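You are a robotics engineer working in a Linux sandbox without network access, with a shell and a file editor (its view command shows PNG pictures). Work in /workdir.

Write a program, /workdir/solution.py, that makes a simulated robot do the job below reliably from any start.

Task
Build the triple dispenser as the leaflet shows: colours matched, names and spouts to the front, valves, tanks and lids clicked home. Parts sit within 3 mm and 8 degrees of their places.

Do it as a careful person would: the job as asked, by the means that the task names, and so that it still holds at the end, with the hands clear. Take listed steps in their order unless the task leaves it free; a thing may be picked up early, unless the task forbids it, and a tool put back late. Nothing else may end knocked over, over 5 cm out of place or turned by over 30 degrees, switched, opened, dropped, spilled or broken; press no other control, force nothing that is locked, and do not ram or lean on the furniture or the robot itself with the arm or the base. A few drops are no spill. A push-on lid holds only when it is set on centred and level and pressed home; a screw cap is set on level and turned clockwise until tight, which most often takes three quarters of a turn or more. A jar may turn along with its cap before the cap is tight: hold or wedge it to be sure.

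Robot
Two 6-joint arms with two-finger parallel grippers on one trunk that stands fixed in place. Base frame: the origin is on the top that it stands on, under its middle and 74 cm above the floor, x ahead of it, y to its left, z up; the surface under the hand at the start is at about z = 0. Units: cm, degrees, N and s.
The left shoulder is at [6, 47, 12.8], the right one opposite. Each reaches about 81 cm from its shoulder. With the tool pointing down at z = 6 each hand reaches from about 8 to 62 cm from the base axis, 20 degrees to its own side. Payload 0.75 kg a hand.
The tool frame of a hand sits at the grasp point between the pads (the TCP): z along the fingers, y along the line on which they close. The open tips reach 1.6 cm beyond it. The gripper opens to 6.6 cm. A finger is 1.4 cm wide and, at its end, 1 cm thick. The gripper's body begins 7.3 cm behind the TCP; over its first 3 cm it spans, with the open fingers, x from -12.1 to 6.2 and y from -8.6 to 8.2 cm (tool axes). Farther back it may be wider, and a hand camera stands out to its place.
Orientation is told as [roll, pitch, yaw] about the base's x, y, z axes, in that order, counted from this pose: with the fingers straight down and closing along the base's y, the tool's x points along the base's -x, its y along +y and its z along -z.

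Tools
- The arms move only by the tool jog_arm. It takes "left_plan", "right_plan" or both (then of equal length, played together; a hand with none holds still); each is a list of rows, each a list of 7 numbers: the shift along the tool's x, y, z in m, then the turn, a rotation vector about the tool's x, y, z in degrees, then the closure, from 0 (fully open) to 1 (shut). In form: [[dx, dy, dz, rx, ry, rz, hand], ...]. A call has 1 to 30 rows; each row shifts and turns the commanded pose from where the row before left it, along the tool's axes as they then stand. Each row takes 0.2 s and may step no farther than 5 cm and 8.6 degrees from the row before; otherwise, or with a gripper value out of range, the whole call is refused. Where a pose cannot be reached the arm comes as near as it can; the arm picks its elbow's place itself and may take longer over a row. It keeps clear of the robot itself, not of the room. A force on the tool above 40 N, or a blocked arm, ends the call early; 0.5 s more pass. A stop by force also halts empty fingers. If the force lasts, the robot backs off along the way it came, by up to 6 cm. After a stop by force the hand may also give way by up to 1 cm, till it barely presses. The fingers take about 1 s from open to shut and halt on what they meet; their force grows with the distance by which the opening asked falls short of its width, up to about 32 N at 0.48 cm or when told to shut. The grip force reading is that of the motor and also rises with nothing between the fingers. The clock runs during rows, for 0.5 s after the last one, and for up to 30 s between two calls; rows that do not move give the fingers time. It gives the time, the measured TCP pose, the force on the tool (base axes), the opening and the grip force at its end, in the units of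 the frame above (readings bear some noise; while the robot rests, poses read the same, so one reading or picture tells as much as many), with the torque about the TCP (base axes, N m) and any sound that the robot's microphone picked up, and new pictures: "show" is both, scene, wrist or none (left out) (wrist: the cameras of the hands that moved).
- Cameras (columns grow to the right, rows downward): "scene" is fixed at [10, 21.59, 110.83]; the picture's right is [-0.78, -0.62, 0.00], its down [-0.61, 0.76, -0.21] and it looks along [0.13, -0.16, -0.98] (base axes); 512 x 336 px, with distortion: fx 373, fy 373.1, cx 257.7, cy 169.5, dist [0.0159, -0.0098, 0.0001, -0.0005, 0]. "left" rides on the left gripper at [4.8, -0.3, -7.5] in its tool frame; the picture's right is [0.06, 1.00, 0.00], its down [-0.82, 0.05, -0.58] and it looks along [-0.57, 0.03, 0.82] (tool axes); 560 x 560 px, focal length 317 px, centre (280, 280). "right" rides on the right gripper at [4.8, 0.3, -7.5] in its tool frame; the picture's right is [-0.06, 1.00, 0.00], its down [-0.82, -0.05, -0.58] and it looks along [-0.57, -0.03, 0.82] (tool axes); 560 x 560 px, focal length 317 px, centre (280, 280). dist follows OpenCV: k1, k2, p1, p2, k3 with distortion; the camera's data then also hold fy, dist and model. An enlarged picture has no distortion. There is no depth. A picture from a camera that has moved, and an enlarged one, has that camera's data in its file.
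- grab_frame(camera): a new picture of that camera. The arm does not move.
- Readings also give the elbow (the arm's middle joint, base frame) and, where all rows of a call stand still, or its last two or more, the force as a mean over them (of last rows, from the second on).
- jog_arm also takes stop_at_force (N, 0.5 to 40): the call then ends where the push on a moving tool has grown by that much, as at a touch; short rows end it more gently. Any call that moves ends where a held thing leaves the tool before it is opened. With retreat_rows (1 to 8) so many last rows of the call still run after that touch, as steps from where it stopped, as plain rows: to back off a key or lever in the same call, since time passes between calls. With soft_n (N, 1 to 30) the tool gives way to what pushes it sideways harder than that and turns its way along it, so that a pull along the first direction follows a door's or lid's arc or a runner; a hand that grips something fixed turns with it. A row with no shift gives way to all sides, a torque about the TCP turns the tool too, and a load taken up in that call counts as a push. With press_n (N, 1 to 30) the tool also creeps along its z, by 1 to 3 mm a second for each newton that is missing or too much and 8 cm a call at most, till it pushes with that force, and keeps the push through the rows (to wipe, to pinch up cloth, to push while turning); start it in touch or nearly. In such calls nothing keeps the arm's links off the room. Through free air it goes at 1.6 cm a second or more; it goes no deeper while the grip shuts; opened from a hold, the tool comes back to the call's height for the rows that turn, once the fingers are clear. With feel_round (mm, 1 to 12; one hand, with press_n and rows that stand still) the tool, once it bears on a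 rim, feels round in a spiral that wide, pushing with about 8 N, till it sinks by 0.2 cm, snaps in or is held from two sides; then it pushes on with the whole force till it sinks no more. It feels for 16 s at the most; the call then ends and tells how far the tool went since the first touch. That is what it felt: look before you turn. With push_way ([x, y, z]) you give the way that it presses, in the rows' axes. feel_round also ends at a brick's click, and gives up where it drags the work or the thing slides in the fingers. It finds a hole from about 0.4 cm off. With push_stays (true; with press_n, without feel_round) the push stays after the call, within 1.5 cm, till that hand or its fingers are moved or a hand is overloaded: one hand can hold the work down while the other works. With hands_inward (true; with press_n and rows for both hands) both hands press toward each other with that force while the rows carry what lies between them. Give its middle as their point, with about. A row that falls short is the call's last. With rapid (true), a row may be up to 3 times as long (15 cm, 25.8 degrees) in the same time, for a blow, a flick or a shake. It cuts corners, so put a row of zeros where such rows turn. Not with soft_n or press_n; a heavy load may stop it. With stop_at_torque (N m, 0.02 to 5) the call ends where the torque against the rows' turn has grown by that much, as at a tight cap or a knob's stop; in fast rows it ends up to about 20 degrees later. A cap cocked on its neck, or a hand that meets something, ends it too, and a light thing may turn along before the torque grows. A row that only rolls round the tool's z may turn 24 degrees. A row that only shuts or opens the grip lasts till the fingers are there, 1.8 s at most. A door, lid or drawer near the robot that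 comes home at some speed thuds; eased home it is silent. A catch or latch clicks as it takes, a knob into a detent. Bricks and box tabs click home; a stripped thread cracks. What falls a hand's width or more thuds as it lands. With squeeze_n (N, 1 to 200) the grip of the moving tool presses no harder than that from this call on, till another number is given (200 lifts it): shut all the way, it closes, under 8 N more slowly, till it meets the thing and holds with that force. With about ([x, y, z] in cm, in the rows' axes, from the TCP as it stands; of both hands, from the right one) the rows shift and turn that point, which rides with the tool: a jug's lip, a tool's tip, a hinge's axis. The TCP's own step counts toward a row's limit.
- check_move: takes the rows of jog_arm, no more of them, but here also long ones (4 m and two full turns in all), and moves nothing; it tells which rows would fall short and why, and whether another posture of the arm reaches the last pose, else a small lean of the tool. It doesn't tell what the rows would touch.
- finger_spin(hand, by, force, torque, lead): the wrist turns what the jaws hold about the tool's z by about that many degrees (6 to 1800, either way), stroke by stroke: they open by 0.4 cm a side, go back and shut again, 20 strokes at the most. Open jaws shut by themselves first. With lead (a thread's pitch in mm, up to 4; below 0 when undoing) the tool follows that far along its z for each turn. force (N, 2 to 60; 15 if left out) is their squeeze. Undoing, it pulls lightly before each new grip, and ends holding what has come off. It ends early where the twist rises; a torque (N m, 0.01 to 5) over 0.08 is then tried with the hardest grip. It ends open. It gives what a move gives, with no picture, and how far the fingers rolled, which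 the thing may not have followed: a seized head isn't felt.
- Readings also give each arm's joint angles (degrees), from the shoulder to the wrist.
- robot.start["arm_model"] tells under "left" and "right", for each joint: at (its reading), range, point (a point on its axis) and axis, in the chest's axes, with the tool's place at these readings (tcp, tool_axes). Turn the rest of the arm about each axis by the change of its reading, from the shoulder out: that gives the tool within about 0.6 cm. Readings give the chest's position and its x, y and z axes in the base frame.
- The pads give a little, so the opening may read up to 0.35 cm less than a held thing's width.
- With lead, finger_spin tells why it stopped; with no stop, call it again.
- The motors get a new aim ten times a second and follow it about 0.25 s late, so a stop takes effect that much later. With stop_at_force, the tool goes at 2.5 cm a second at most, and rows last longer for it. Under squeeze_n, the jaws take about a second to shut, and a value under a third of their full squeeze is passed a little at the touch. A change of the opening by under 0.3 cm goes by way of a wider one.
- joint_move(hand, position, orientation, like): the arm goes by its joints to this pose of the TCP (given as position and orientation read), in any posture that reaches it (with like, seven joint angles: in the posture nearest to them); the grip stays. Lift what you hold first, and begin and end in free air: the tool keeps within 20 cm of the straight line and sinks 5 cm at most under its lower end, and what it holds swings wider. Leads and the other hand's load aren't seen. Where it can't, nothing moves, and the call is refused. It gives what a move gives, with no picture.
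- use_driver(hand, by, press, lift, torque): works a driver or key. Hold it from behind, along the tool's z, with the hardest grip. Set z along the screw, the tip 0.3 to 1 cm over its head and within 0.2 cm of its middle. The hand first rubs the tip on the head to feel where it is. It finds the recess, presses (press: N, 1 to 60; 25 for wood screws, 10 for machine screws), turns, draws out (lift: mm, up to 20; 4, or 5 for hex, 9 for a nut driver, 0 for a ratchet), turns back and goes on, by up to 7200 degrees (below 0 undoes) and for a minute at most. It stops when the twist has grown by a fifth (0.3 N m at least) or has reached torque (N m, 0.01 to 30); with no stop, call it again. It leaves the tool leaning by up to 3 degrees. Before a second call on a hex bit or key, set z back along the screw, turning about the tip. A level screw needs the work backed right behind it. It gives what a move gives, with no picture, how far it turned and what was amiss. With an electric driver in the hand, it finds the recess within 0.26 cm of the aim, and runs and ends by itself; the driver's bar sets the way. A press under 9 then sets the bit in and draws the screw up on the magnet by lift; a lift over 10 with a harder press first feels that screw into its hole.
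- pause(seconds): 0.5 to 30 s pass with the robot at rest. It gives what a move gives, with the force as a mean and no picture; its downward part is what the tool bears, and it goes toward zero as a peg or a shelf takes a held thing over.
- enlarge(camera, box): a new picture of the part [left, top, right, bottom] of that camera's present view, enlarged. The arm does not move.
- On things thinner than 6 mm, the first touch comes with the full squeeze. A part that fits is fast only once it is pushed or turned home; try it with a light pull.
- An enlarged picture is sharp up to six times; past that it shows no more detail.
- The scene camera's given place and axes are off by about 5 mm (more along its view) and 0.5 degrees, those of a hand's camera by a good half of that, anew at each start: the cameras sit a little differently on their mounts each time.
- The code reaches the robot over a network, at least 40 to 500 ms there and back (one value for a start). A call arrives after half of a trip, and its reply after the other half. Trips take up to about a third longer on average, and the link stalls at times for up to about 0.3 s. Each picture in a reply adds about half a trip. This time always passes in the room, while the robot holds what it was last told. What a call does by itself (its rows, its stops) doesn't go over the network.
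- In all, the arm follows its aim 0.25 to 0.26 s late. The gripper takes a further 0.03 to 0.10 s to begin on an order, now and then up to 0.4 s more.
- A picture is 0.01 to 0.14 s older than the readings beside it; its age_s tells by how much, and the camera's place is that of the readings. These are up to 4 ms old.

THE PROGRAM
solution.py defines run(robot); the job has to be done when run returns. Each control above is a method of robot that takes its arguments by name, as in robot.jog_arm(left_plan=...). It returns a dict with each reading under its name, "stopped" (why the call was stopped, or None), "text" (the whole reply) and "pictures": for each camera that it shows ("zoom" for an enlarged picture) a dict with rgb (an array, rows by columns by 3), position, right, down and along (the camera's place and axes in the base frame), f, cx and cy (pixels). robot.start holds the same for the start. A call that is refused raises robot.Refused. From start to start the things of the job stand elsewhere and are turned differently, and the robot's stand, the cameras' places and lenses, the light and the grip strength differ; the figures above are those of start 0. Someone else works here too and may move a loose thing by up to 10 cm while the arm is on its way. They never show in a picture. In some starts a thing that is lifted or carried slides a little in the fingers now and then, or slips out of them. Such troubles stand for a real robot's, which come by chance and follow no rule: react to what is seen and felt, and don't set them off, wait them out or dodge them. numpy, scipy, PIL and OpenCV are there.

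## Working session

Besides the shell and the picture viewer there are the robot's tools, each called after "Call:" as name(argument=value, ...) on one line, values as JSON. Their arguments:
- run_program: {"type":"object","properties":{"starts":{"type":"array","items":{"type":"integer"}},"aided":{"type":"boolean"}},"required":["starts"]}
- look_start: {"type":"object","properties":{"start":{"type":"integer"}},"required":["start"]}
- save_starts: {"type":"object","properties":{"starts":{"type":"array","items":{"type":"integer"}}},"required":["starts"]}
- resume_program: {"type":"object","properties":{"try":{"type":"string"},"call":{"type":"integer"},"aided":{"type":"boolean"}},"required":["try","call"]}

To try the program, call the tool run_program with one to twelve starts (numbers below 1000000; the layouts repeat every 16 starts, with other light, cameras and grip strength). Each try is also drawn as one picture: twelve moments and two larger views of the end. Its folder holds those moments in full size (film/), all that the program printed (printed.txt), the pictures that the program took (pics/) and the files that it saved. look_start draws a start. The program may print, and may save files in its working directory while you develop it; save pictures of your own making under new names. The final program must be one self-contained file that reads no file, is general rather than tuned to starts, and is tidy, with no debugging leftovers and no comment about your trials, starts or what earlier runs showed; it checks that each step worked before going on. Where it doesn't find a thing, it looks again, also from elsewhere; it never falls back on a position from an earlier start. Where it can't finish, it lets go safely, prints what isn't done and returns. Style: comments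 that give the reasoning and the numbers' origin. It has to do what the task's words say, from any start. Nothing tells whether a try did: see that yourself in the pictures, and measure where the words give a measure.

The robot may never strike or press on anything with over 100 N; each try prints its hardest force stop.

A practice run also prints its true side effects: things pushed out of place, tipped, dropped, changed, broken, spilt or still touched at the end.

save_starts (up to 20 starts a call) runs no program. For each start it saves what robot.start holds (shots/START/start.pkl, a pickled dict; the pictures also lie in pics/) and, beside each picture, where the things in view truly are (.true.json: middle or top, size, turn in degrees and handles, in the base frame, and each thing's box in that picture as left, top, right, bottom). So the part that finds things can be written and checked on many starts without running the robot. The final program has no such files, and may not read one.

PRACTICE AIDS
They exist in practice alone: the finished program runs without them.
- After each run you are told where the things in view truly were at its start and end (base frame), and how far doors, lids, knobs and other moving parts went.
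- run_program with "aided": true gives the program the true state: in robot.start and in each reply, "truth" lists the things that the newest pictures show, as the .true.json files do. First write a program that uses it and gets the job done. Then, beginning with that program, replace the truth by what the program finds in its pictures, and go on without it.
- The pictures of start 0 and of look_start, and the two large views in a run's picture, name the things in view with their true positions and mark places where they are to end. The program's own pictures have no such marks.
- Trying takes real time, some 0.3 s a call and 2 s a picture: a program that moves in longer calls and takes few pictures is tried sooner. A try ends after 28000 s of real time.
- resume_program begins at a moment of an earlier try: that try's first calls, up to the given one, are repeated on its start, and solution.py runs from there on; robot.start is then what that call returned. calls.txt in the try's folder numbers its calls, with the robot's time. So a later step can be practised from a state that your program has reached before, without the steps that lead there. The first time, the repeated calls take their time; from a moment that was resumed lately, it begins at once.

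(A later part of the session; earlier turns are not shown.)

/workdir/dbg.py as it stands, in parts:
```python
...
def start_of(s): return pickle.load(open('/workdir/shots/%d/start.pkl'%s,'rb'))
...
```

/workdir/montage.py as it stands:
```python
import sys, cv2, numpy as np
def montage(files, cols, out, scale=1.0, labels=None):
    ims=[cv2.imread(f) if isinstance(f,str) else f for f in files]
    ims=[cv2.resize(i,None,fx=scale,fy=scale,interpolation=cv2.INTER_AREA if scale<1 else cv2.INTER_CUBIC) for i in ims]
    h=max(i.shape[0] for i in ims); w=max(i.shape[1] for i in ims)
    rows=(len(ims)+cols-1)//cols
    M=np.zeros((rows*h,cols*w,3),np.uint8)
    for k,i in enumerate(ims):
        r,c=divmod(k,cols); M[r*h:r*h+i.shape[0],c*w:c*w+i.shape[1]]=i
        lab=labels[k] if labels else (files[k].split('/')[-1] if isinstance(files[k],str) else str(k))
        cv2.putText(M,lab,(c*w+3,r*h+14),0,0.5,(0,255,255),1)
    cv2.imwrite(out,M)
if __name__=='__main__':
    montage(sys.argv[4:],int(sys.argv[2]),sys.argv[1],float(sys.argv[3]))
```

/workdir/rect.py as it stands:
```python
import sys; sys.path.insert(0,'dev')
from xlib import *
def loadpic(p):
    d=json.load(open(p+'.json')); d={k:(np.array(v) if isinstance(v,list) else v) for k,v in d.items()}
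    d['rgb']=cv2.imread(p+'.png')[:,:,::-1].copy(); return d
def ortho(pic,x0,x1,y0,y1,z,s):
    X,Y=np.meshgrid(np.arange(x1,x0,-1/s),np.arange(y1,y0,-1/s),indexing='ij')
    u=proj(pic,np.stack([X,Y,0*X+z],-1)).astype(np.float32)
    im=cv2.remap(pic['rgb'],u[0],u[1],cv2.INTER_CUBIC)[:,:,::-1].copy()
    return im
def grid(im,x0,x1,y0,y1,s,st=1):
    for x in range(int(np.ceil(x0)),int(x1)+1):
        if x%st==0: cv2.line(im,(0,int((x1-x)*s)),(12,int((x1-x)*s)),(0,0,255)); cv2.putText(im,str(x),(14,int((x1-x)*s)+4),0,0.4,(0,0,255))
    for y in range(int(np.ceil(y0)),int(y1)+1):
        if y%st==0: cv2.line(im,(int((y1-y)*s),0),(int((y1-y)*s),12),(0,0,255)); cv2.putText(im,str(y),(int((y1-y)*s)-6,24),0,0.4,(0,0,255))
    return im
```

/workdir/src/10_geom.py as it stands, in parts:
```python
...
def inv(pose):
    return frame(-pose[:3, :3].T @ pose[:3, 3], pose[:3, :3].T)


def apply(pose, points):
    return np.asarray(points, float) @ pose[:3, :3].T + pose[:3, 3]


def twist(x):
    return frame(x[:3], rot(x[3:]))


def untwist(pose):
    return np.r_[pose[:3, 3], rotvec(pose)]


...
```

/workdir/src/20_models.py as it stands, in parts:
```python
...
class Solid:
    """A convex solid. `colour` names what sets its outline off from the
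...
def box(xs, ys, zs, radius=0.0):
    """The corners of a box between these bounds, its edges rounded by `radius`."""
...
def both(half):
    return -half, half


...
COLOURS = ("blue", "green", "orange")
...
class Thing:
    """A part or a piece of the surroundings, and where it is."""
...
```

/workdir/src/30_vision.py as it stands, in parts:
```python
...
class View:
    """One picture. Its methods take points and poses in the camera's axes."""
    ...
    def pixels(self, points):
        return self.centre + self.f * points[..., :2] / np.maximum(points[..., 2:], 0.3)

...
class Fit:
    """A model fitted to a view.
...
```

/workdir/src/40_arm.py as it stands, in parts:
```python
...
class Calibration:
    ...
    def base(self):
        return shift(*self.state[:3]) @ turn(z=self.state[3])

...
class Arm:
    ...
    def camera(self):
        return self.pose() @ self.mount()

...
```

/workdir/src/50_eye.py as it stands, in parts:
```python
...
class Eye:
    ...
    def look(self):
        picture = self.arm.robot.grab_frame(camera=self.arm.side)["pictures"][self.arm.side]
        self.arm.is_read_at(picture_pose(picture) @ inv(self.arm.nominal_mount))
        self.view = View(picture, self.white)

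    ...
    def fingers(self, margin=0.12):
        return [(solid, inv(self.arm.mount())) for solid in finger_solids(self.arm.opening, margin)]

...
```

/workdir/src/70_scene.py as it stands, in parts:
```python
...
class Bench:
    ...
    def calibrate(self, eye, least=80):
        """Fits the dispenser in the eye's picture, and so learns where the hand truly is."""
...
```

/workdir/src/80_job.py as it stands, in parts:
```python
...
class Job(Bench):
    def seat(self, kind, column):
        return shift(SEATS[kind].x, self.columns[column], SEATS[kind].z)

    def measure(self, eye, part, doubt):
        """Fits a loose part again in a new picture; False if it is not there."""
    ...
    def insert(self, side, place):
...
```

```bash
cd /workdir && cat src/70_scene.py src/80_job.py dev/dlib.py dev/e8.py dev/e9.py
```

```text
# ---------------------------------------------------------------------------
# The workbench: what is where, and moving and looking among it.
# ---------------------------------------------------------------------------

STEPS = ("plate", "valve", "seal", "tank", "strainer", "lid")    # the leaflet's steps 2 to 7
PLAIN = {"seal": "black", "strainer": "white"}                   # these fit any column
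MIRROR = {"left": 1, "right": -1}


def tool_at(x, y, z, yaw=0.0, tilt=0.0):
    return shift(x, y, z) @ turn(z=yaw) @ turn(y=tilt) @ DOWN


class Bench:
    def __init__(self, robot):
        self.calibration = Calibration()
        self.arms = {side: Arm(robot, side, self.calibration) for side in SHOULDERS}
        self.eyes = {side: Eye(arm) for side, arm in self.arms.items()}
        self.surroundings = [Thing("robot", None, np.eye(4), robot_solids())]
        self.columns = {}       # colour -> y in the dispenser's axes
        self.fitted = []        # parts on the dispenser, in its axes
        self.loose = []         # parts on the table
        self.held = None        # the part in a hand, in the tool's axes
        self.parked = set()

    def dispenser(self, parts=None):
        solids = base_solids(self.columns)
        for part in self.fitted if parts is None else parts:
            solids += [Solid(apply(part.pose, s.corners), s.colour, s.hole) for s in part.solids]
        return Thing("dispenser", None, self.calibration.base(), solids)

    def fixed(self):
        return self.surroundings + ([self.dispenser()] if self.columns else [])

    def things(self, but=None):
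        return self.fixed() + [part for part in self.loose if part is not but]

    def travel(self, side, goal):
        """Brings a hand to a pose by a clear way, with the other hand out of it."""
        for other in set(SHOULDERS) - {side} - self.parked:
            self.park(other)
        self.parked.discard(side)
        self.cross(side, goal)

    def park(self, side):
        self.cross(side, tool_at(27, 47 * MIRROR[side], 23))
        self.parked.add(side)

    def cross(self, side, goal):
        arm = self.arms[side]
        points = hand_points(round(arm.opening, 1))
        if self.held:
            points = np.r_[points, apply(self.held.pose, self.held.corners[::3])]
        path = find_path(Room(self.things()), side, arm.pose(), goal, points)
        if path is None:
            raise Trouble("there is no clear way")
        arm.follow([q - self.calibration.offsets(side) for q in path])

    def look_at(self, point, distance, sides, yaws=range(0, 360, 30), tilts=(0, -15, -30), dislike=lambda camera: 0.0):
        """Takes a picture with a point in the part of it that the fingers leave
        free, from the nearest vantage that suits. Gives the eye, or None."""
        room, best = Room(self.things()), (np.inf, None, None)
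        for side, yaw, tilt in itertools.product(sides, yaws, tilts):
            arm = self.arms[side]
            ray = self.eyes[side].view.rays(np.array([280.0, 115.0]))
            pose = tool_at(0, 0, 0, yaw, tilt)
            pose[:3, 3] = point - apply(pose @ arm.mount(), ray / norm(ray) * distance)
            q = inverse(pose, side)
            cost = posture_cost(q) + dislike(pose @ arm.mount())
            if cost < best[0]:
                cost += np.abs(q - arm.q).max() / 150 + (side in self.parked)
                gap, lowest = room.clearance(q, side, hand_points(6.6))
                if cost < best[0] and gap > 2 and lowest > 4:
                    best = cost, side, pose
        _, side, pose = best
        if side:
            self.travel(side, pose)
            self.eyes[side].look()
        return self.eyes.get(side)

    def calibrate(self, eye, least=80):
        """Fits the dispenser in the eye's picture, and so learns where the hand truly is."""
        expect = eye.expectation(np.eye(4), True)
        others = eye.scene(self.loose) + eye.fingers() + eye.carried(self.held)
        fit = eye.fit(self.dispenser().solids, expect, MODEL_ERROR, others)
        good = fit.support > 0.55 and fit.hits >= least
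        if good:
            self.calibration.update(expect, fit, MODEL_ERROR)
        return good

    def find_dispenser(self):
        for side, x, y in (("left", 26, 11), ("left", 32, 2), ("left", 32, 24), ("right", 28, -12), ("left", 20, 18)):
            self.travel(side, tool_at(x, y, 26))
            eye = self.eyes[side]
            eye.look()
            score, pose, order = eye.find_dispenser()
            if score > 1.7:
                self.calibration.state[Calibration.BASE] = *pose[:3, 3], heading(pose)
                self.columns = dict(zip(order, (PITCH, 0.0, -PITCH)))
                if self.calibrate(eye, 200):
                    return eye
                self.columns = {}
        raise Trouble("the dispenser's base is not to be seen")

    def find_leaflet(self, eye):
        """It stands behind the dispenser and is about as tall as the hands are high."""
        poses = self.calibration.base() @ np.array([
            shift(x, y) @ turn(z=yaw) for yaw in range(-12, 13, 2) for x in np.arange(8, 32, 0.5) for y in range(-16, 17)])
        scores = eye.leaflet_scores(poses)
        middle = apply(self.calibration.base(), (20, 0, 0))
        for distance in (40, 46):
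            eye = self.look_at(middle, distance, [eye.arm.side], yaws=(-30, 0, 30), tilts=(-30, -40),
                               dislike=lambda camera: abs(camera[1, 3] - middle[1]) / 5) or eye
            scores += eye.leaflet_scores(poses)
            if scores.max() > 12:
                self.surroundings.append(Thing("leaflet", None, poses[scores.argmax()], leaflet_solids()))
                return

    def calibrate_arm(self, side):
        """Three views with the wrist turned differently tell the joints' offsets apart."""
        middle = apply(self.calibration.base(), (-4, 0, 2))
        for yaw, distance in ((20, 28), (80, 24), (-40, 23)):
            yaws = [-MIRROR[side] * (yaw + change) for change in (0, 15, 30)]
            eye = self.look_at(middle, distance, [side], yaws, dislike=lambda camera: 0.0)
            if eye:
                self.calibrate(eye)

    def survey(self, side, sightings):
        """Looks over one side of the table in overlapping strips."""
        eye, middle = self.eyes[side], self.calibration.state[1] + 11 * MIRROR[side]
        outer = 40 * MIRROR[side]
        for x, y, z, tilt in ((18, middle, 28, 0), (29, middle, 28, 0), (36, middle, 25, -16),
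                              (42, outer, 27, -12), (32, outer, 30, 0), (20, outer * 0.85, 30, 0)):
            options = (tool_at(x, y + MIRROR[side] * more, z, 0, tilt) for more in range(0, 30, 3))
            pose = next((pose for pose in options if posture_cost(inverse(pose, side)) < 1.6), None)
            if pose is not None:
                self.travel(side, pose)
                eye.look()
                self.notice(eye, sightings)

    def notice(self, eye, sightings):
        """Adds the picture's parts to the sightings, and keeps as the loose
        parts those with the most evidence: one in each place, three of a kind."""
        for seen in eye.spot(self.fixed()):
            part = next((part for part in sightings if str(part) == str(seen) and norm(part.middle() - seen.middle()) < 2), None)
            if part is None:
                sightings.append(seen)
                part = seen
            else:
                if seen.evidence > part.evidence:
                    part.shift_to(seen.pose)
                part.evidence = max(part.evidence, seen.evidence) + 0.3 * min(part.evidence, seen.evidence)
            if not part.front_known and seen.evidence > 15:
                eye.read_front(part, self.things(but=part))
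        self.loose = []
        for part in sorted(sightings, key=lambda part: -part.evidence):
            alike = sum(str(other) == str(part) for other in self.loose + self.fitted)
            if alike < (3 if part.kind in PLAIN else 1) and all(norm((part.middle() - other.middle())[:2]) > 2.5 for other in self.loose):
                self.loose.append(part)


# ---------------------------------------------------------------------------
# The job.
# ---------------------------------------------------------------------------

# Where each kind of part ends: its x and z in the dispenser's axes, how far it
# goes in, and the most that it is pressed (N). Some click as they come home.
Seat = collections.namedtuple("Seat", "x z entry press clicks")
SEATS = {"plate": Seat(SLOT_X, FLOOR, 0.81, 8, False), "valve": Seat(0, DECK, 0.66, 30, True),
         "seal": Seat(0, DECK + 3.6, 1.6, 8, False), "tank": Seat(0, DECK + 3.6, 1.6, 30, True),
         "strainer": Seat(0, DECK + 9.8, 1.8, 8, False), "lid": Seat(0, DECK + 10.9, 1.9, 30, True)}


class Job(Bench):
    def seat(self, kind, column):
        return shift(SEATS[kind].x, self.columns[column], SEATS[kind].z)

    def measure(self, eye, part, doubt):
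        """Fits a loose part again in a new picture; False if it is not there."""
        eye.look()
        expect, own = eye.expectation(part.pose, False), spread(doubt, doubt, 0.05, 0.3, 0.3, 8 * doubt)
        fit = eye.fit(part.solids, expect, own, eye.scene(self.things(but=part)) + eye.fingers())
        if fit.support < 0.6 or fit.hits < 15:
            return False
        self.calibration.update(expect, fit, own + MODEL_ERROR * 4)
        seen = eye.arm.camera() @ fit.pose
        part.pose = shift(*seen[:3, 3]) @ turn(z=heading(seen))
        return True

    def pick(self, part, move):
        arm, eye, hold = self.arms[move.side], self.eyes[move.side], HOLDS[part.kind]
        arm.closure = 1 - hold.opening / 6.6
        high = max(CRUISE + 0.5 - hold.height, HOVER + 2)
        self.travel(move.side, forward(lifted(part.pose @ move.grasp, high, move.side), move.side))
        if not self.measure(eye, part, 0.7):
            raise Trouble(f"the {part} is not where it was")
        arm.line(shift(z=HOVER) @ part.pose @ move.grasp)
        if not self.measure(eye, part, 0.25):
            raise Trouble(f"the {part} is not where it was")
        pinch = np.array([0, 0, TIP - hold.depth])
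        for height in (HOVER / 2, 0.6, 0):
            arm.steer(shift(z=height) @ part.pose @ move.grasp, pinch)
        for _ in range(2):
            if arm.pose()[2, 3] - (part.pose @ move.grasp)[2, 3] > 0.12:
                arm.steer(part.pose @ move.grasp, pinch)
        arm.grip(0)
        if abs(arm.opening - hold.width) > 0.5:
            raise Trouble(f"the fingers did not close on the {part}")
        self.loose.remove(part)
        part.pose = inv(arm.pose()) @ part.pose
        part.pose[1, 3] = 0
        self.held = part
        arm.line(shift(z=HOVER) @ arm.pose())

    def measure_held(self, eye, slide=0.2, pivot=2.5):
        """Fits the part in the hand. The fingers fix its place between them,
        but it may slide along the pads or pivot on them."""
        part, pinch = self.held, shift(z=TIP - HOLDS[self.held.kind].depth)
        carry = adjoint(inv(part.pose) @ pinch)
        own = carry @ spread(slide, 0.05, slide, 0.7, pivot, 0.7) @ carry.T
        pose = inv(eye.arm.mount()) @ part.pose
        fit = eye.fit(part.solids, lambda: (pose, np.zeros((6, 40))), own, eye.scene(self.things()) + eye.fingers())
        if fit.support > 0.5:
            part.pose = eye.arm.mount() @ fit.pose
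        return fit

    def lower(self, arm, goal, height, **options):
        """Steers the held part to this height over its goal. Gives its offset from the goal."""
        arm.steer(shift(z=height) @ goal @ inv(self.held.pose), self.held.pose[:3, 3], **options)
        return (arm.pose() @ self.held.pose - goal)[:3, 3]

    def insert(self, side, place):
        arm, eye, part = self.arms[side], self.eyes[side], self.held
        seat = SEATS[part.kind]

        def goal():
            return self.calibration.base() @ place

        self.travel(side, shift(z=seat.entry + 2.5) @ goal() @ inv(part.pose))
        for height in (1.5, 0.8):
            eye.look()
            self.calibrate(eye, 40)
            self.measure_held(eye, 0.1, 1)
            offset = self.lower(arm, goal(), seat.entry + height)
            say(arm, self, goal(), 'at')
        eye.look()
        self.calibrate(eye, 40)
        self.measure_held(eye, 0.1, 1)
        for height in (0.5, 0.4, 0.3, 0.3):
            offset = self.lower(arm, goal(), seat.entry + height)
            say(arm, self, goal(), 'ready')
            if norm(offset[:2]) < 0.05:
                break
        free, press, arm.heard = max(arm.force[2], 2.0), 0.0, []
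        for _ in range(25):
            last = offset[2]
            offset = self.lower(arm, goal(), last - (0.1 if press else 0.35), press=press, learn=0)
            say(arm, self, goal(), '  %2d' % press)
            if "snap" in arm.heard or press >= seat.press:
                break
            if arm.force[2] > free + 2 or last - offset[2] < 0.05:
                press += 4
            elif last - offset[2] > 0.3:
                press = 0
        eye.look()
        self.calibrate(eye, 40)
        self.measure_held(eye, 0.2, 2)
        say(arm, self, goal(), 'seen')
        arm.follow([arm.q], learn=0)
        say(arm, self, goal(), 'eased')
        arm.grip(min(HOLDS[part.kind].width + 1.2, 6.6))
        say(arm, self, goal(), 'opened')
        self.held, part.pose = None, place
        arm.line(shift(z=5) @ arm.pose())

import pickle, time, traceback, sys
np.set_printoptions(precision=2, suppress=True, linewidth=190)
DETAIL=open('detail.txt','w')
def log(*a): print(*a,file=DETAIL,flush=True)
def bgr(view): return np.clip(view.image[:,:,::-1]*160,0,255).astype(np.uint8).copy()
def overlay(view,fit):
    im=bgr(view)
    for s in fit.solids:
        Q=apply(fit.pose,s.corners)
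        if Q[:,2].min()>.3 and s.colour: cv2.polylines(im,[(cv2.convexHull(view.pixels(Q).astype(np.float32))*16).astype(np.int32)],True,(0,0,255),1,cv2.LINE_AA,4)
    for t,ok in zip(fit.targets,fit.on_edge): cv2.circle(im,tuple(int(round(a)) for a in t),1,(0,255,255) if ok else (255,0,255),-1)
    return im
def say(arm,b,goal,t):
    r=arm.reply; P=inv(frame(goal[:3,3]))@(arm.pose()@b.held.pose if b.held else arm.pose())@inv(frame(rotation=goal[:3,:3]))
    log(t,'t%.0f'%r['clock'],P[:3,3],rotvec(P),'F',arm.force.round(1),'w',arm.opening,r.get('heard') or '')
NFIT=[0]
def watch_fits():
    fit0=Eye.fit
    def fit(self,solids,expect,own,others,view=None,start=None):
        p0=expect()[0]; f=fit0(self,solids,expect,own,others,view,start); NFIT[0]+=1
        cv2.imwrite('o%03d.jpg'%NFIT[0],overlay(view or self.view,f)); log('      fit',NFIT[0],len(solids),f.seen,'%.2f'%f.support,untwist(inv(p0)@f.pose),np.sqrt(np.diag(f.cov)))
        return f
    Eye.fit=fit
def truth_near(arm,point,r=3):
    return [(t['name'],t['centre'],t['yaw'],t['tilt'],t['foot_top_z']) for t in arm.robot.grab_frame(camera=arm.side).get('truth',[]) if norm(np.array(t['centre'][:2])-point[:2])<r]
def run(robot):
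    b=Job(robot); eye=b.find_dispenser(); b.find_leaflet(eye); S=[]
    for side in('left','right'):
        b.calibrate_arm(side); b.survey(side,S)
    print('base',b.calibration.state[:4],'n',len(b.loose))
    watch_fits()
    # touch test on a lid
    part=min((p for p in b.loose if p.kind=='lid'),key=lambda p:norm(p.pose[:3,3]-SHOULDERS['right'])); arm,eye=b.arms['right'],b.eyes['right']
    T=lambda h: tool_at(*part.pose[:2,3],2.4+1.6+h,arm.q[0]); arm.closure=1; b.travel('right',T(5)); b.measure(eye,part,.7)
    for h in (2,1.2,.8,.6,.45,.3,.15,0,-.15,-.3,-.45):
        arm.steer(T(h),np.zeros(3)); say(arm,b,T(0),'touch')
        if arm.force[2]>5: break
    eye.look(); f=eye.fit(part.solids,eye.expectation(part.pose,False),spread(.2,.2,.5,.3,.3,1),eye.fingers()); print('tip',apply(arm.mount()@f.pose,(0,0,2.4)),f.support)
    arm.line(T(6)); arm.grip(6.6)
    best=None
    for col in COLOURS:
        plan=[]
        for kind in STEPS:
            goal=b.calibration.base()@b.seat(kind,col)
            ms=[(best_move(Room(b.things(but=p)),p,p.pose,goal),p) for p in b.loose if p.kind==kind and p.colour in(col,'black','white')]
            plan.append(min(ms,key=lambda m:m[0].cost))
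        c=sum(min(m.cost,20) for m,p in plan); print(col,[(m.side,round(float(m.cost),1)) for m,p in plan])
        if best is None or c<best[0]: best=c,col,plan
    _,col,plan=best
    for _,part in plan:
        kind=part.kind; seat=b.seat(kind,col); move=best_move(Room(b.things(but=part)),part,part.pose,b.calibration.base()@seat)
        if move.side is None: print('no move',kind); continue
        log('==',part,move.side,rotvec(move.grasp@inv(DOWN)),heading(move.goal@move.grasp@inv(DOWN)))
        arm,eye=b.arms[move.side],b.eyes[move.side]; local=inv(b.calibration.base())@move.goal
        b.pick(part,move); log('picked w',arm.opening,untwist(part.pose@move.grasp))
        eye.look(); b.measure_held(eye)
        b.insert(move.side,local); arm.grip(6.6)
        eye.look(); b.calibrate(eye,40); ex=eye.expectation(part.pose,True)
        f=eye.fit(part.solids,ex,spread(.2,.2,.3,2,2,2),eye.scene(b.things())+eye.fingers())
        log('placed',untwist(inv(seat)@inv(b.calibration.base())@arm.camera()@f.pose)); b.fitted.append(part)
        print(kind,arm.heard,truth_near(arm,move.goal[:3,3]))
        if kind in('seal','tank','strainer','lid'):
            c=apply(b.calibration.base(),(0,b.columns[col],SEATS[kind].z+1))
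            e=b.look_at(c,22,['left','right'],tilts=(-45,-55))
            if e: cv2.imwrite('side_%s.jpg'%kind,bgr(e.zoom(c,6)))
def run(robot):
    arm=Arm(robot,'left',Calibration()); side='left'
    def rec(t):
        a,c=forward(arm.q,side),forward(arm.command,side); d=rot((0,0,-13))@(a-c)[:3,3]
        log(t,'cmd',arm.command[[1,2,4]],'e',(arm.command-arm.q)[[1,2,4]],'d',d,arm.force.round(1)); return np.r_[arm.command-arm.q,d]
    arm.follow([inverse(tool_at(35,50,24),side),inverse(tool_at(54,58,19,13),side)]); rec('go')
    def seq(name,d,n,split,still=2):
        arm.follow([inverse(tool_at(54,58,19,13),side)]);arm.follow([inverse(tool_at(56,58.5,19,13),side)])
        C=forward(arm.command,side); E=[]
        for k in range(n):
            qs=[inverse(shift(*np.array(d)*(j+1)/split)@C,side) for j in range(split)]; C=shift(*d)@C
            arm.send(arm.rows(qs)+arm.still(still)); E.append(rec(name))
        print(name,np.mean(E[3:],0),np.std(np.diff(E[3:],axis=0),0))
    out=rot((0,0,13))[:,0]; d=np.r_[out[:2]*.02,-.3]
    seq('s1',d,14,1); seq('s1long',d,14,1,12); seq('s4',d,14,4); seq('s12',d,14,12); seq('small',d/3,14,1);  seq('big',d*3,8,1)
    C=forward(arm.command,side); q0=arm.command.copy(); q1=inverse(shift(z=1.5)@C,side)
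    for k in range(8): arm.send(arm.rows([q1,q0])+arm.still(2)); rec('repeat')
    print(arm.reply['text'])
```

View /workdir/start0/pics/000_scene.png

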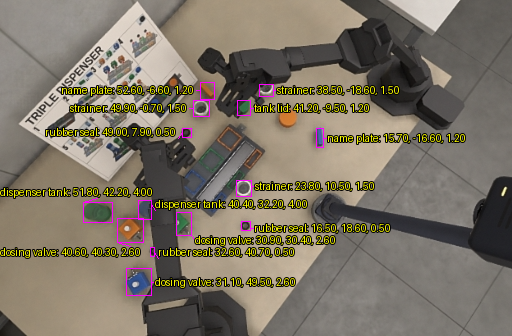

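```bash
cd /workdir && ls runs/011_start12 | head -80 | tr '\n' ' '; ls runs/011_start12/pics | wc -l; ls runs/011_start12/pics | grep png | tr '\n' ' '; cat runs/011_start12/printed.txt; cat runs/011_start12/pics/147_*.json | head -60; cat cal_base.py
```

```text
calls.txt detail.txt film film.png o001.jpg o002.jpg o003.jpg o004.jpg o005.jpg o006.jpg o007.jpg o008.jpg o009.jpg o010.jpg o011.jpg o012.jpg o013.jpg o014.jpg o015.jpg o016.jpg o017.jpg o018.jpg o019.jpg o020.jpg o021.jpg o022.jpg o023.jpg o024.jpg o025.jpg o026.jpg o027.jpg o028.jpg o029.jpg o030.jpg o031.jpg o032.jpg o033.jpg o034.jpg o035.jpg o036.jpg o037.jpg o038.jpg o039.jpg o040.jpg o041.jpg o042.jpg o043.jpg o044.jpg o045.jpg o046.jpg o047.jpg o048.jpg o049.jpg o050.jpg o051.jpg o052.jpg o053.jpg o054.jpg o055.jpg o056.jpg o057.jpg o058.jpg o059.jpg o060.jpg o061.jpg o062.jpg o063.jpg o064.jpg o065.jpg o066.jpg o067.jpg o068.jpg o069.jpg o070.jpg o071.jpg o072.jpg o073.jpg o074.jpg o075.jpg o076.jpg 184
000_left.png 000_right.png 000_scene.png 004_left.png 007_left.png 009_left.png 012_left.png 014_left.png 017_left.png 018_zoom.png 019_zoom.png 020_zoom.png 023_left.png 024_zoom.png 026_left.png 029_left.png 031_left.png 034_left.png 038_right.png 040_right.png 043_right.png 044_zoom.png 045_zoom.png 047_right.png 050_right.png 052_right.png 055_right.png 057_right.png 060_right.png 073_right.png 078_right.png 080_right.png 087_right.png 089_right.png 092_right.png 094_right.png 103_right.png 109_right.png 110_right.png 114_left.png 116_left.png 123_left.png 125_left.png 127_left.png 130_left.png 141_left.png 146_left.png 147_left.png 150_left.png 152_left.png 159_left.png 161_left.png 164_left.png 166_left.png 171_left.png 177_left.png 178_left.png 180_left.png 181_zoom.png 184_left.png 186_left.png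 192_left.png 194_left.png 197_left.png 199_left.png 214_left.png 219_left.png 220_left.png 223_left.png 224_zoom.png 226_left.png 228_left.png 234_left.png 237_left.png 239_left.png 241_left.png 254_left.png 259_left.png 260_left.png 262_left.png 263_zoom.png 267_right.png 269_right.png 275_right.png 277_right.png 280_right.png 282_right.png 288_right.png 293_right.png 294_right.png 296_right.png 297_zoom.png base [36.32  9.76 -0.08 -0.51] n 18
tip [ 0.13 -0.1   1.66] 0.9285714285714286
blue [('left', 2.6), ('left', 4.3), ('left', 0.0), ('left', 0.1), ('left', 0.0), (None, inf)]
green [('right', 6.0), ('left', 2.0), ('left', 0.0), ('left', 0.0), ('left', 0.0), ('left', 1.6)]
orange [('right', 2.6), ('left', 2.0), ('left', 0.3), ('left', 0.7), ('left', 1.3), ('right', 1.4)]
plate [] [('name plate', [27.3, 1.5, 1.8], -90.0, 0, [0.6, 3.0])]
valve ['snap'] [('dosing valve', [35.2, 1.5, 5.4], -90.0, 0, [2.8, 8.0])]
seal [] [('rubber seal', [36.2, 1.8, 7.9], -9.0, 45, [6.3, 9.5]), ('dosing valve', [35.2, 1.5, 5.4], -90.0, 0, [2.8, 8.0])]
tank ['pop', 'snap'] [('rubber seal', [36.0, 2.0, 7.8], 3.0, 61, [6.0, 9.5]), ('dosing valve', [35.2, 1.5, 5.4], -90.0, 0, [2.8, 8.0])]
strainer [] [('rubber seal', [35.9, 2.0, 7.8], 5.0, 60, [6.0, 9.5]), ('strainer', [36.0, 1.6, 15.5], -174.0, 3, [13.9, 17.1]), ('dosing valve', [35.2, 1.5, 5.4], -90.0, 0, [2.8, 8.0])]
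lid ['snap'] [('rubber seal', [35.9, 2.0, 7.8], 5.0, 60, [6.0, 9.5]), ('strainer', [35.7, 1.8, 15.5], -174.0, 2, [13.9, 17.1]), ('dosing valve', [35.2, 1.5, 5.4], -90.0, 0, [2.8, 8.0])]
{"position": [31.48, 0.97, 17.57], "right": [-0.0557, 0.9978, 0.0348], "down": [0.7728, 0.021, 0.6343], "along": [0.6323, 0.0622, -0.7722], "f": 317.0, "cx": 280.0, "cy": 280.0, "age_s": 0.101}from rect import *
from vcore import *
from scipy.optimize import least_squares
from montage import montage
log=pickle.load(open('runs/003_start9/log.pkl','rb')); L=[l for l in log if l['name'][0]=='b']
white=np.array([153,148,126.])
names='pitch vo vi vz0 vz1 px plo pli pwo pwi pz0 pz1'.split()
g=np.array([8.5,2.68,2.38,3.0,3.5,-9.5,3.08,2.78,1.08,.78,.6,1.3])
def geo(g):
    pitch,vo,vi,vz0,vz1,px,plo,pli,pwo,pwi,pz0,pz1=g; out=[]
    for col,y in (('blue',pitch),('green',0),('orange',-pitch)):
        for x,xo,xi,yo,yi,z0,z1 in ((0,vo,vi,vo,vi,vz0,vz1),(px,pwo,pwi,plo,pli,pz0,pz1)):
            out+=[(box(x-xo,x-xi,y-yo,y+yo,z0,z1),col),(box(x+xi,x+xo,y-yo,y+yo,z0,z1),col),(box(x-xo,x+xo,y-yo,y-yi,z0,z1),col),(box(x-xo,x+xo,y+yi,y+yo,z0,z1),col)]
    return out
B=frame([31.9,15.0,0])
views=[View(l['pic'],white) for l in L]
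Ts=[inv(v.T)@B for v in views]
def collect(v,T,g,reach):
    S=[Solid(V,c) for V,c in geo(g)]+[Solid(box(-3,3,-12.5,12.5,0,g[3]-.02),'grey')]; scene=[(s,T) for s in S]; out=[]
    cols=np.array([s.colour for s in S]+['none'])
    for k,s in enumerate(S[:-1]):
        o=outline(v,s,T,6)
        if o is None or not len(o[0]): continue
        i,j,t,u,n=o
        a,_=cast(v,scene,u-.7*n); b,_=cast(v,scene,u+3*n); ok=(cols[a]==s.colour)&(cols[b]!=s.colour)
        if not ok.any(): continue
        e,q,ci,co=find_edges(v,u[ok],n[ok],s.colour,reach); good=(q>.3)&(co.mean(1)>.27)
        out+= [(k,ii,jj,tt[0],*ee,*nn) for ii,jj,tt,ee,nn in zip(i[ok][good],j[ok][good],t[ok][good],e[good],n[ok][good])]
    return np.array(out)
def res(v,T,V,o):
    k,i,j=o[:,:3].astype(int).T; t=o[:,3:4]; P=V[k,i]*(1-t)+V[k,j]*t
    return ((v.pix(apply(T,P))-o[:,4:6])*o[:,6:8]).sum(1)
V=np.array([a for a,_ in geo(g)])
for n,v in enumerate(views):
    for reach in (30,30,20,20,12,8,5):
        o=collect(v,Ts[n],g,reach)
        r=least_squares(lambda x:np.r_[res(v,twist(x)@Ts[n],V,o),x*[3,3,3,1,1,1]],np.zeros(6),loss='soft_l1',f_scale=reach/6)
        Ts[n]=twist(r.x)@Ts[n]
for reach in (6,5,4,3):
    O=[collect(v,T,g,reach) for v,T in zip(views,Ts)]
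    def f(x):
        gg=x[:12]; V=np.array([a for a,_ in geo(gg)])
        return np.concatenate([res(v,twist(x[12+6*n:18+6*n])@Ts[n],V,O[n]) for n,v in enumerate(views)]+[[(gg[0]-8.5)*1e3,(gg[10]-.6)*1e3]])
    r=least_squares(f,np.r_[g,np.zeros(6*len(views))],loss='soft_l1',f_scale=.5)
    g=r.x[:12]; Ts=[twist(r.x[12+6*n:18+6*n])@Ts[n] for n in range(len(views))]
    print(dict(zip(names,g.round(3).tolist())),np.median(abs(r.fun)),len(r.fun))
ims=[]
for l,v,T,o in zip(L,views,Ts,O):
    rd=l['read']; H=frame(rd['left_position'],ori(rd['left_orientation']))
    Ht=B@inv(T)@inv(v.T)@H
    print(l['name'],rd['left_joint angles'],'dp',Ht[:3,3]-H[:3,3],'drot world',rotvec(Ht@inv(H)),'tool',rotvec(inv(H)@Ht))
    im=l['pic']['rgb'][:,:,::-1].copy()
    for e in o: cv2.circle(im,(int(round(e[4])),int(round(e[5]))),1,(0,0,255),-1)
    ims.append(im)
montage(ims[:6],3,'v/a.png')
```

```bash
cd /workdir && cat > ba.py <<'EOF'
from dbg import *
from PIL import Image
from scipy.optimize import least_squares
class Rob:
    def __init__(s,start): s.start=start; s.pic=None
    def grab_frame(s,camera): return dict(pictures={camera:s.pic})
def pics(run):
    for f in sorted(glob.glob('/workdir/runs/%s/pics/*.png'%run)):
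        n,side=os.path.basename(f)[:-4].split('_')
        if side in('left','right') and int(n)>0:
            p=json.load(open(f[:-4]+'.json')); p['rgb']=np.array(Image.open(f).convert('RGB')); yield int(n),side,p
if __name__=='__main__':
    out=[]
    for run,st,plate_at,valve_at,stop,col in (('011_start12',12,109,146,152,'orange'),):
        r=Rob(start_of(st)); b=Job(r); b.columns=dict(zip(COLOURS,(8.5,0,-8.5))); b.calibration.state[:4]=36.4,10,0,0
        for n,side,p in pics(run):
            if n>stop: break
            r.pic=p; e=b.eyes[side]; e.look()
            if n==plate_at: b.fitted.append(Thing('plate',col,b.seat('plate',col)))
            if n==valve_at: b.fitted.append(Thing('valve',col,b.seat('valve',col)))
            ok=b.calibrate(e,100)
            if ok and not (80<n<plate_at or 123<n<valve_at): out.append((run,n,side,p,e.white,inv(e.arm.camera())@b.calibration.base(),[(q.kind,q.colour) for q in b.fitted],e.fingers(.3)))
            print(n,side,ok,b.calibration.state[:4])
    pickle.dump([o[:7]+([(s.corners,P) for s,P in o[7]],) for o in out],open('ba.pkl','wb'))
EOF
python3 ba.py; python3 - <<'EOF'
import sys; sys.path.insert(0,'/workdir')
from dbg import *
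montage([cv2.imread('/workdir/runs/011_start12/pics/%s.png'%n) for n in('147_left','180_left','181_zoom','224_zoom','012_left','014_left')],3,'/workdir/v/a.png')
EOF
```

```text
4 left True [35.02  9.55 -0.01 -0.22]
7 left False [35.02  9.55 -0.01 -0.22]
9 left True [35.82  9.35 -0.12 -0.96]
12 left True [36.03  9.23 -0.13 -0.8 ]
14 left True [35.95  9.28 -0.12 -0.87]
17 left True [36.    9.33 -0.17 -0.11]
23 left True [36.01  9.37 -0.15 -0.27]
26 left True [36.02  9.39 -0.18 -0.32]
29 left False [36.02  9.39 -0.18 -0.32]
31 left True [36.08  9.51 -0.1  -0.26]
34 left False [36.08  9.51 -0.1  -0.26]
38 right True [36.11  9.58 -0.11 -0.23]
40 right True [36.33  9.77 -0.11  0.12]
43 right True [36.28  9.75 -0.09  0.01]
47 right True [36.23  9.75 -0.1  -0.11]
50 right True [36.22  9.75 -0.08 -0.14]
52 right False [36.22  9.75 -0.08 -0.14]
55 right False [36.22  9.75 -0.08 -0.14]
57 right False [36.22  9.75 -0.08 -0.14]
60 right False [36.22  9.75 -0.08 -0.14]
73 right False [36.22  9.75 -0.08 -0.14]
78 right True [36.22  9.75 -0.09 -0.15]
80 right True [36.23  9.76 -0.09 -0.13]
87 right False [36.23  9.76 -0.09 -0.13]
89 right False [36.23  9.76 -0.09 -0.13]
92 right False [36.23  9.76 -0.09 -0.13]
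94 right False [36.23  9.76 -0.09 -0.13]
103 right False [36.23  9.76 -0.09 -0.13]
109 right True [36.24  9.79 -0.09 -0.13]
110 right True [36.25  9.81 -0.1  -0.12]
114 left False [36.25  9.81 -0.1  -0.12]
116 left False [36.25  9.81 -0.1  -0.12]
123 left False [36.25  9.81 -0.1  -0.12]
125 left False [36.25  9.81 -0.1  -0.12]
127 left False [36.25  9.81 -0.1  -0.12]
130 left False [36.25  9.81 -0.1  -0.12]
141 left False [36.25  9.81 -0.1  -0.12]
146 left True [36.22  9.78 -0.08 -0.06]
147 left True [36.23  9.77 -0.08 -0.06]
150 left False [36.23  9.77 -0.08 -0.06]
152 left False [36.23  9.77 -0.08 -0.06]
```

View /workdir/v/a.png

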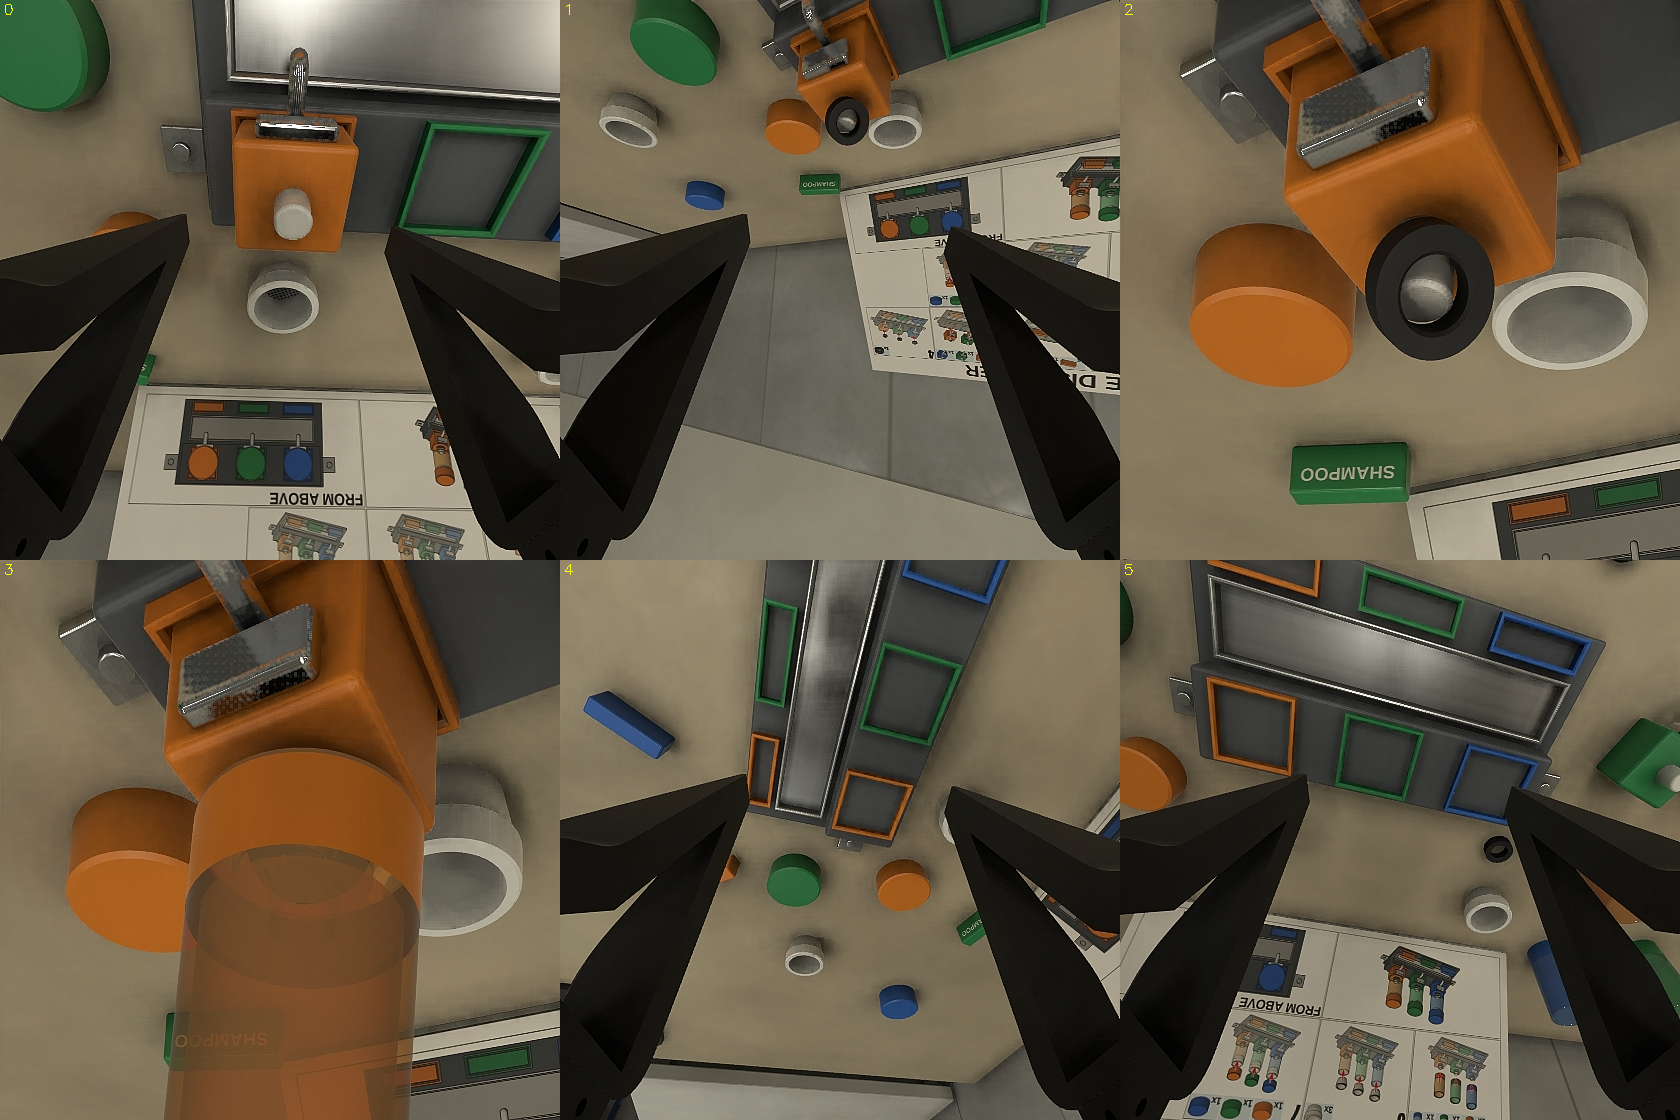

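```bash
cd /workdir && cat > ba2.py <<'EOF'
from dbg import *
from scipy.optimize import least_squares
names='vi vt vh vz0 px pa pb pt ph pz0 vs vH'.split()
g=np.array([2.38,.255,3.5,2.8,-9.15,.78,2.775,.255,1.4,.6,2.3,6.4])
def bounds(g,fitted):
    vi,vt,vh,vz0,px,pa,pb,pt,ph,pz0,vs,vH=g; out=[]
    for col,y in zip(COLOURS,(8.5,0,-8.5)):
        for x,a,b,t,zs in ((0,vi,vi,vt,(vz0,vh)),(px,pa,pb,pt,(pz0,ph))):
            for s in(-1,1):
                out.append((sorted((x+s*a,x+s*(a+t))),(y-b-t,y+b+t),zs,0,col)); out.append(((x-a-t,x+a+t),sorted((y+s*b,y+s*(b+t))),zs,0,col))
    for kind,col in fitted:
        y=dict(zip(COLOURS,(8.5,0,-8.5)))[col]
        if kind=='valve': out+=[(both(vs),(y-vs,y+vs),(2.8,vH),.2,col),((-2.9,-2.3),(y-1.5,y+1.5),(4.8,6.1),0,None),((-4.9,-2.3),(y-.35,y+.35),(3.3,4.7),0,None)]
        else: out.append(((px-.7,px+.7),(y-2.7,y+2.7),(.6,3),.15,col))
    out+=[(both(2.9),both(12.5),(0,vz0-.02),0,None),((-10.8,2.9),both(12.5),(0,pz0-.02),0,None)]
    return out
def solids(g,fitted): return [Solid(box(a,b,c,r),col) for a,b,c,r,col in bounds(g,fitted)]
def collect(view,T,g,fitted,others,reach):
    S=solids(g,fitted); B=np.array([b[:3] for b in bounds(g,fitted)],float); f=Fit.__new__(Fit); f.view,f.solids,f.others,f.step,f.pose=view,S,others,4,T
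    P,t,n=f.measure(reach)
    k=np.array([np.argmin([np.abs((s.planes[:,:3]@p+s.planes[:,3]).max())+(0 if s.colour else 9) for s in S]) for p in P])
    return k,(P-B[k,:,0])/(B[k,:,1]-B[k,:,0]),t,n
def res(view,T,g,fitted,o):
    k,u,t,n=o; B=np.array([b[:3] for b in bounds(g,fitted)],float); P=B[k,:,0]+u*(B[k,:,1]-B[k,:,0])
    return ((view.pixels(apply(T,P))-t)*n).sum(1)
def adjust(V,g,fix,reaches=(6,4,3,3)):
    # V: list of [views],T,fitted,others
    for reach in reaches:
        O=[[collect(v,T,g,ft,ot,reach*max(1,v.f/500)) for v in vs] for vs,T,ft,ot in V]; N=len(g)
        def f(x): return np.concatenate([res(v,T@twist(x[N+6*i:N+6+6*i]),x[:N],ft,o) for i,(vs,T,ft,ot) in enumerate(V) for v,o in zip(vs,O[i])]+[[(x[names.index(k)]-val)*1e3 for k,val in fix.items()]])
        r=least_squares(f,np.r_[g,np.zeros(6*len(V))],loss='soft_l1',f_scale=.5)
        g=r.x[:N]; V=[(vs,T@twist(r.x[N+6*i:N+6+6*i]),ft,ot) for i,(vs,T,ft,ot) in enumerate(V)]
        sd=np.sqrt(np.diag(np.linalg.pinv(r.jac.T@r.jac)))[:N]
        print(dict(zip(names,g.round(3).tolist())),'%.3f'%np.median(abs(r.fun)),len(r.fun))
    print(sd); return V,g,O
if __name__=='__main__':
    D=pickle.load(open('ba.pkl','rb')); V=[([View(p,w)],T,ft,[(Solid(c),P) for c,P in ot]) for run,n,side,p,w,T,ft,ot in D]
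    print([d[1] for d in D])
    V,g,O=adjust(V,g,dict(vz0=2.8,pz0=.6))
    for d,(vs,T,ft,ot) in zip(D,V): print(d[1],untwist(inv(d[5])@T))
EOF
time python3 ba2.py
```

```text
[4, 9, 12, 14, 17, 23, 26, 31, 38, 40, 43, 47, 50, 78, 80, 109, 110, 146, 147]
{'vi': 2.414, 'vt': 0.21, 'vh': 3.427, 'vz0': 2.8, 'px': -9.184, 'pa': 0.814, 'pb': 2.802, 'pt': 0.232, 'ph': 1.414, 'pz0': 0.6, 'vs': 2.289, 'vH': 6.342} 0.302 7806
{'vi': 2.415, 'vt': 0.213, 'vh': 3.417, 'vz0': 2.8, 'px': -9.194, 'pa': 0.82, 'pb': 2.808, 'pt': 0.227, 'ph': 1.408, 'pz0': 0.6, 'vs': 2.289, 'vH': 6.346} 0.292 7802
{'vi': 2.423, 'vt': 0.202, 'vh': 3.424, 'vz0': 2.8, 'px': -9.199, 'pa': 0.827, 'pb': 2.814, 'pt': 0.221, 'ph': 1.412, 'pz0': 0.6, 'vs': 2.29, 'vH': 6.339} 0.290 7799
{'vi': 2.421, 'vt': 0.205, 'vh': 3.42, 'vz0': 2.8, 'px': -9.199, 'pa': 0.829, 'pb': 2.816, 'pt': 0.219, 'ph': 1.41, 'pz0': 0.6, 'vs': 2.29, 'vH': 6.343} 0.291 7786
[0.   0.   0.01 0.   0.01 0.   0.   0.   0.02 0.   0.01 0.03]
4 [-0.01  0.   -0.12 -0.14  0.57 -0.04]
9 [-0.    0.   -0.1   0.03  0.36  0.11]
12 [-0.03  0.   -0.05  0.04  0.88  0.  ]
14 [-0.01 -0.01 -0.05 -0.22  0.28 -0.05]
17 [ 0.03 -0.02 -0.03 -0.26  0.07 -0.11]
23 [-0.01  0.01  0.05  0.41  0.14 -0.  ]
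26 [ 0.11  0.02 -0.09  0.61 -2.1   0.24]
31 [-0.01  0.12 -0.01  0.84  0.3   0.1 ]
38 [-0.01 -0.   -0.06 -0.12  0.22 -0.11]
40 [-0.04 -0.06 -0.03 -0.3   0.57 -0.08]
43 [-0.01  0.03 -0.05  0.37  0.48  0.15]
47 [-0.02 -0.01 -0.   -0.16 -0.21 -0.05]
50 [ 0.05 -0.08  0.03 -0.89 -1.75 -0.36]
78 [ 0.26  0.24 -0.32  0.08 -0.24  0.26]
80 [ 0.07  0.   -0.13 -0.19  0.22 -0.23]
109 [-0.01  0.03 -0.13 -0.28  0.56 -0.04]
110 [-0.01  0.04 -0.13 -0.24  0.58 -0.01]
146 [-0.09 -0.01 -0.08 -0.13  1.57 -0.03]
147 [-0.08 -0.02 -0.08 -0.14  1.41 -0.05]
real	1m3.704s
user	0m59.813s
sys	0m2.095s
```

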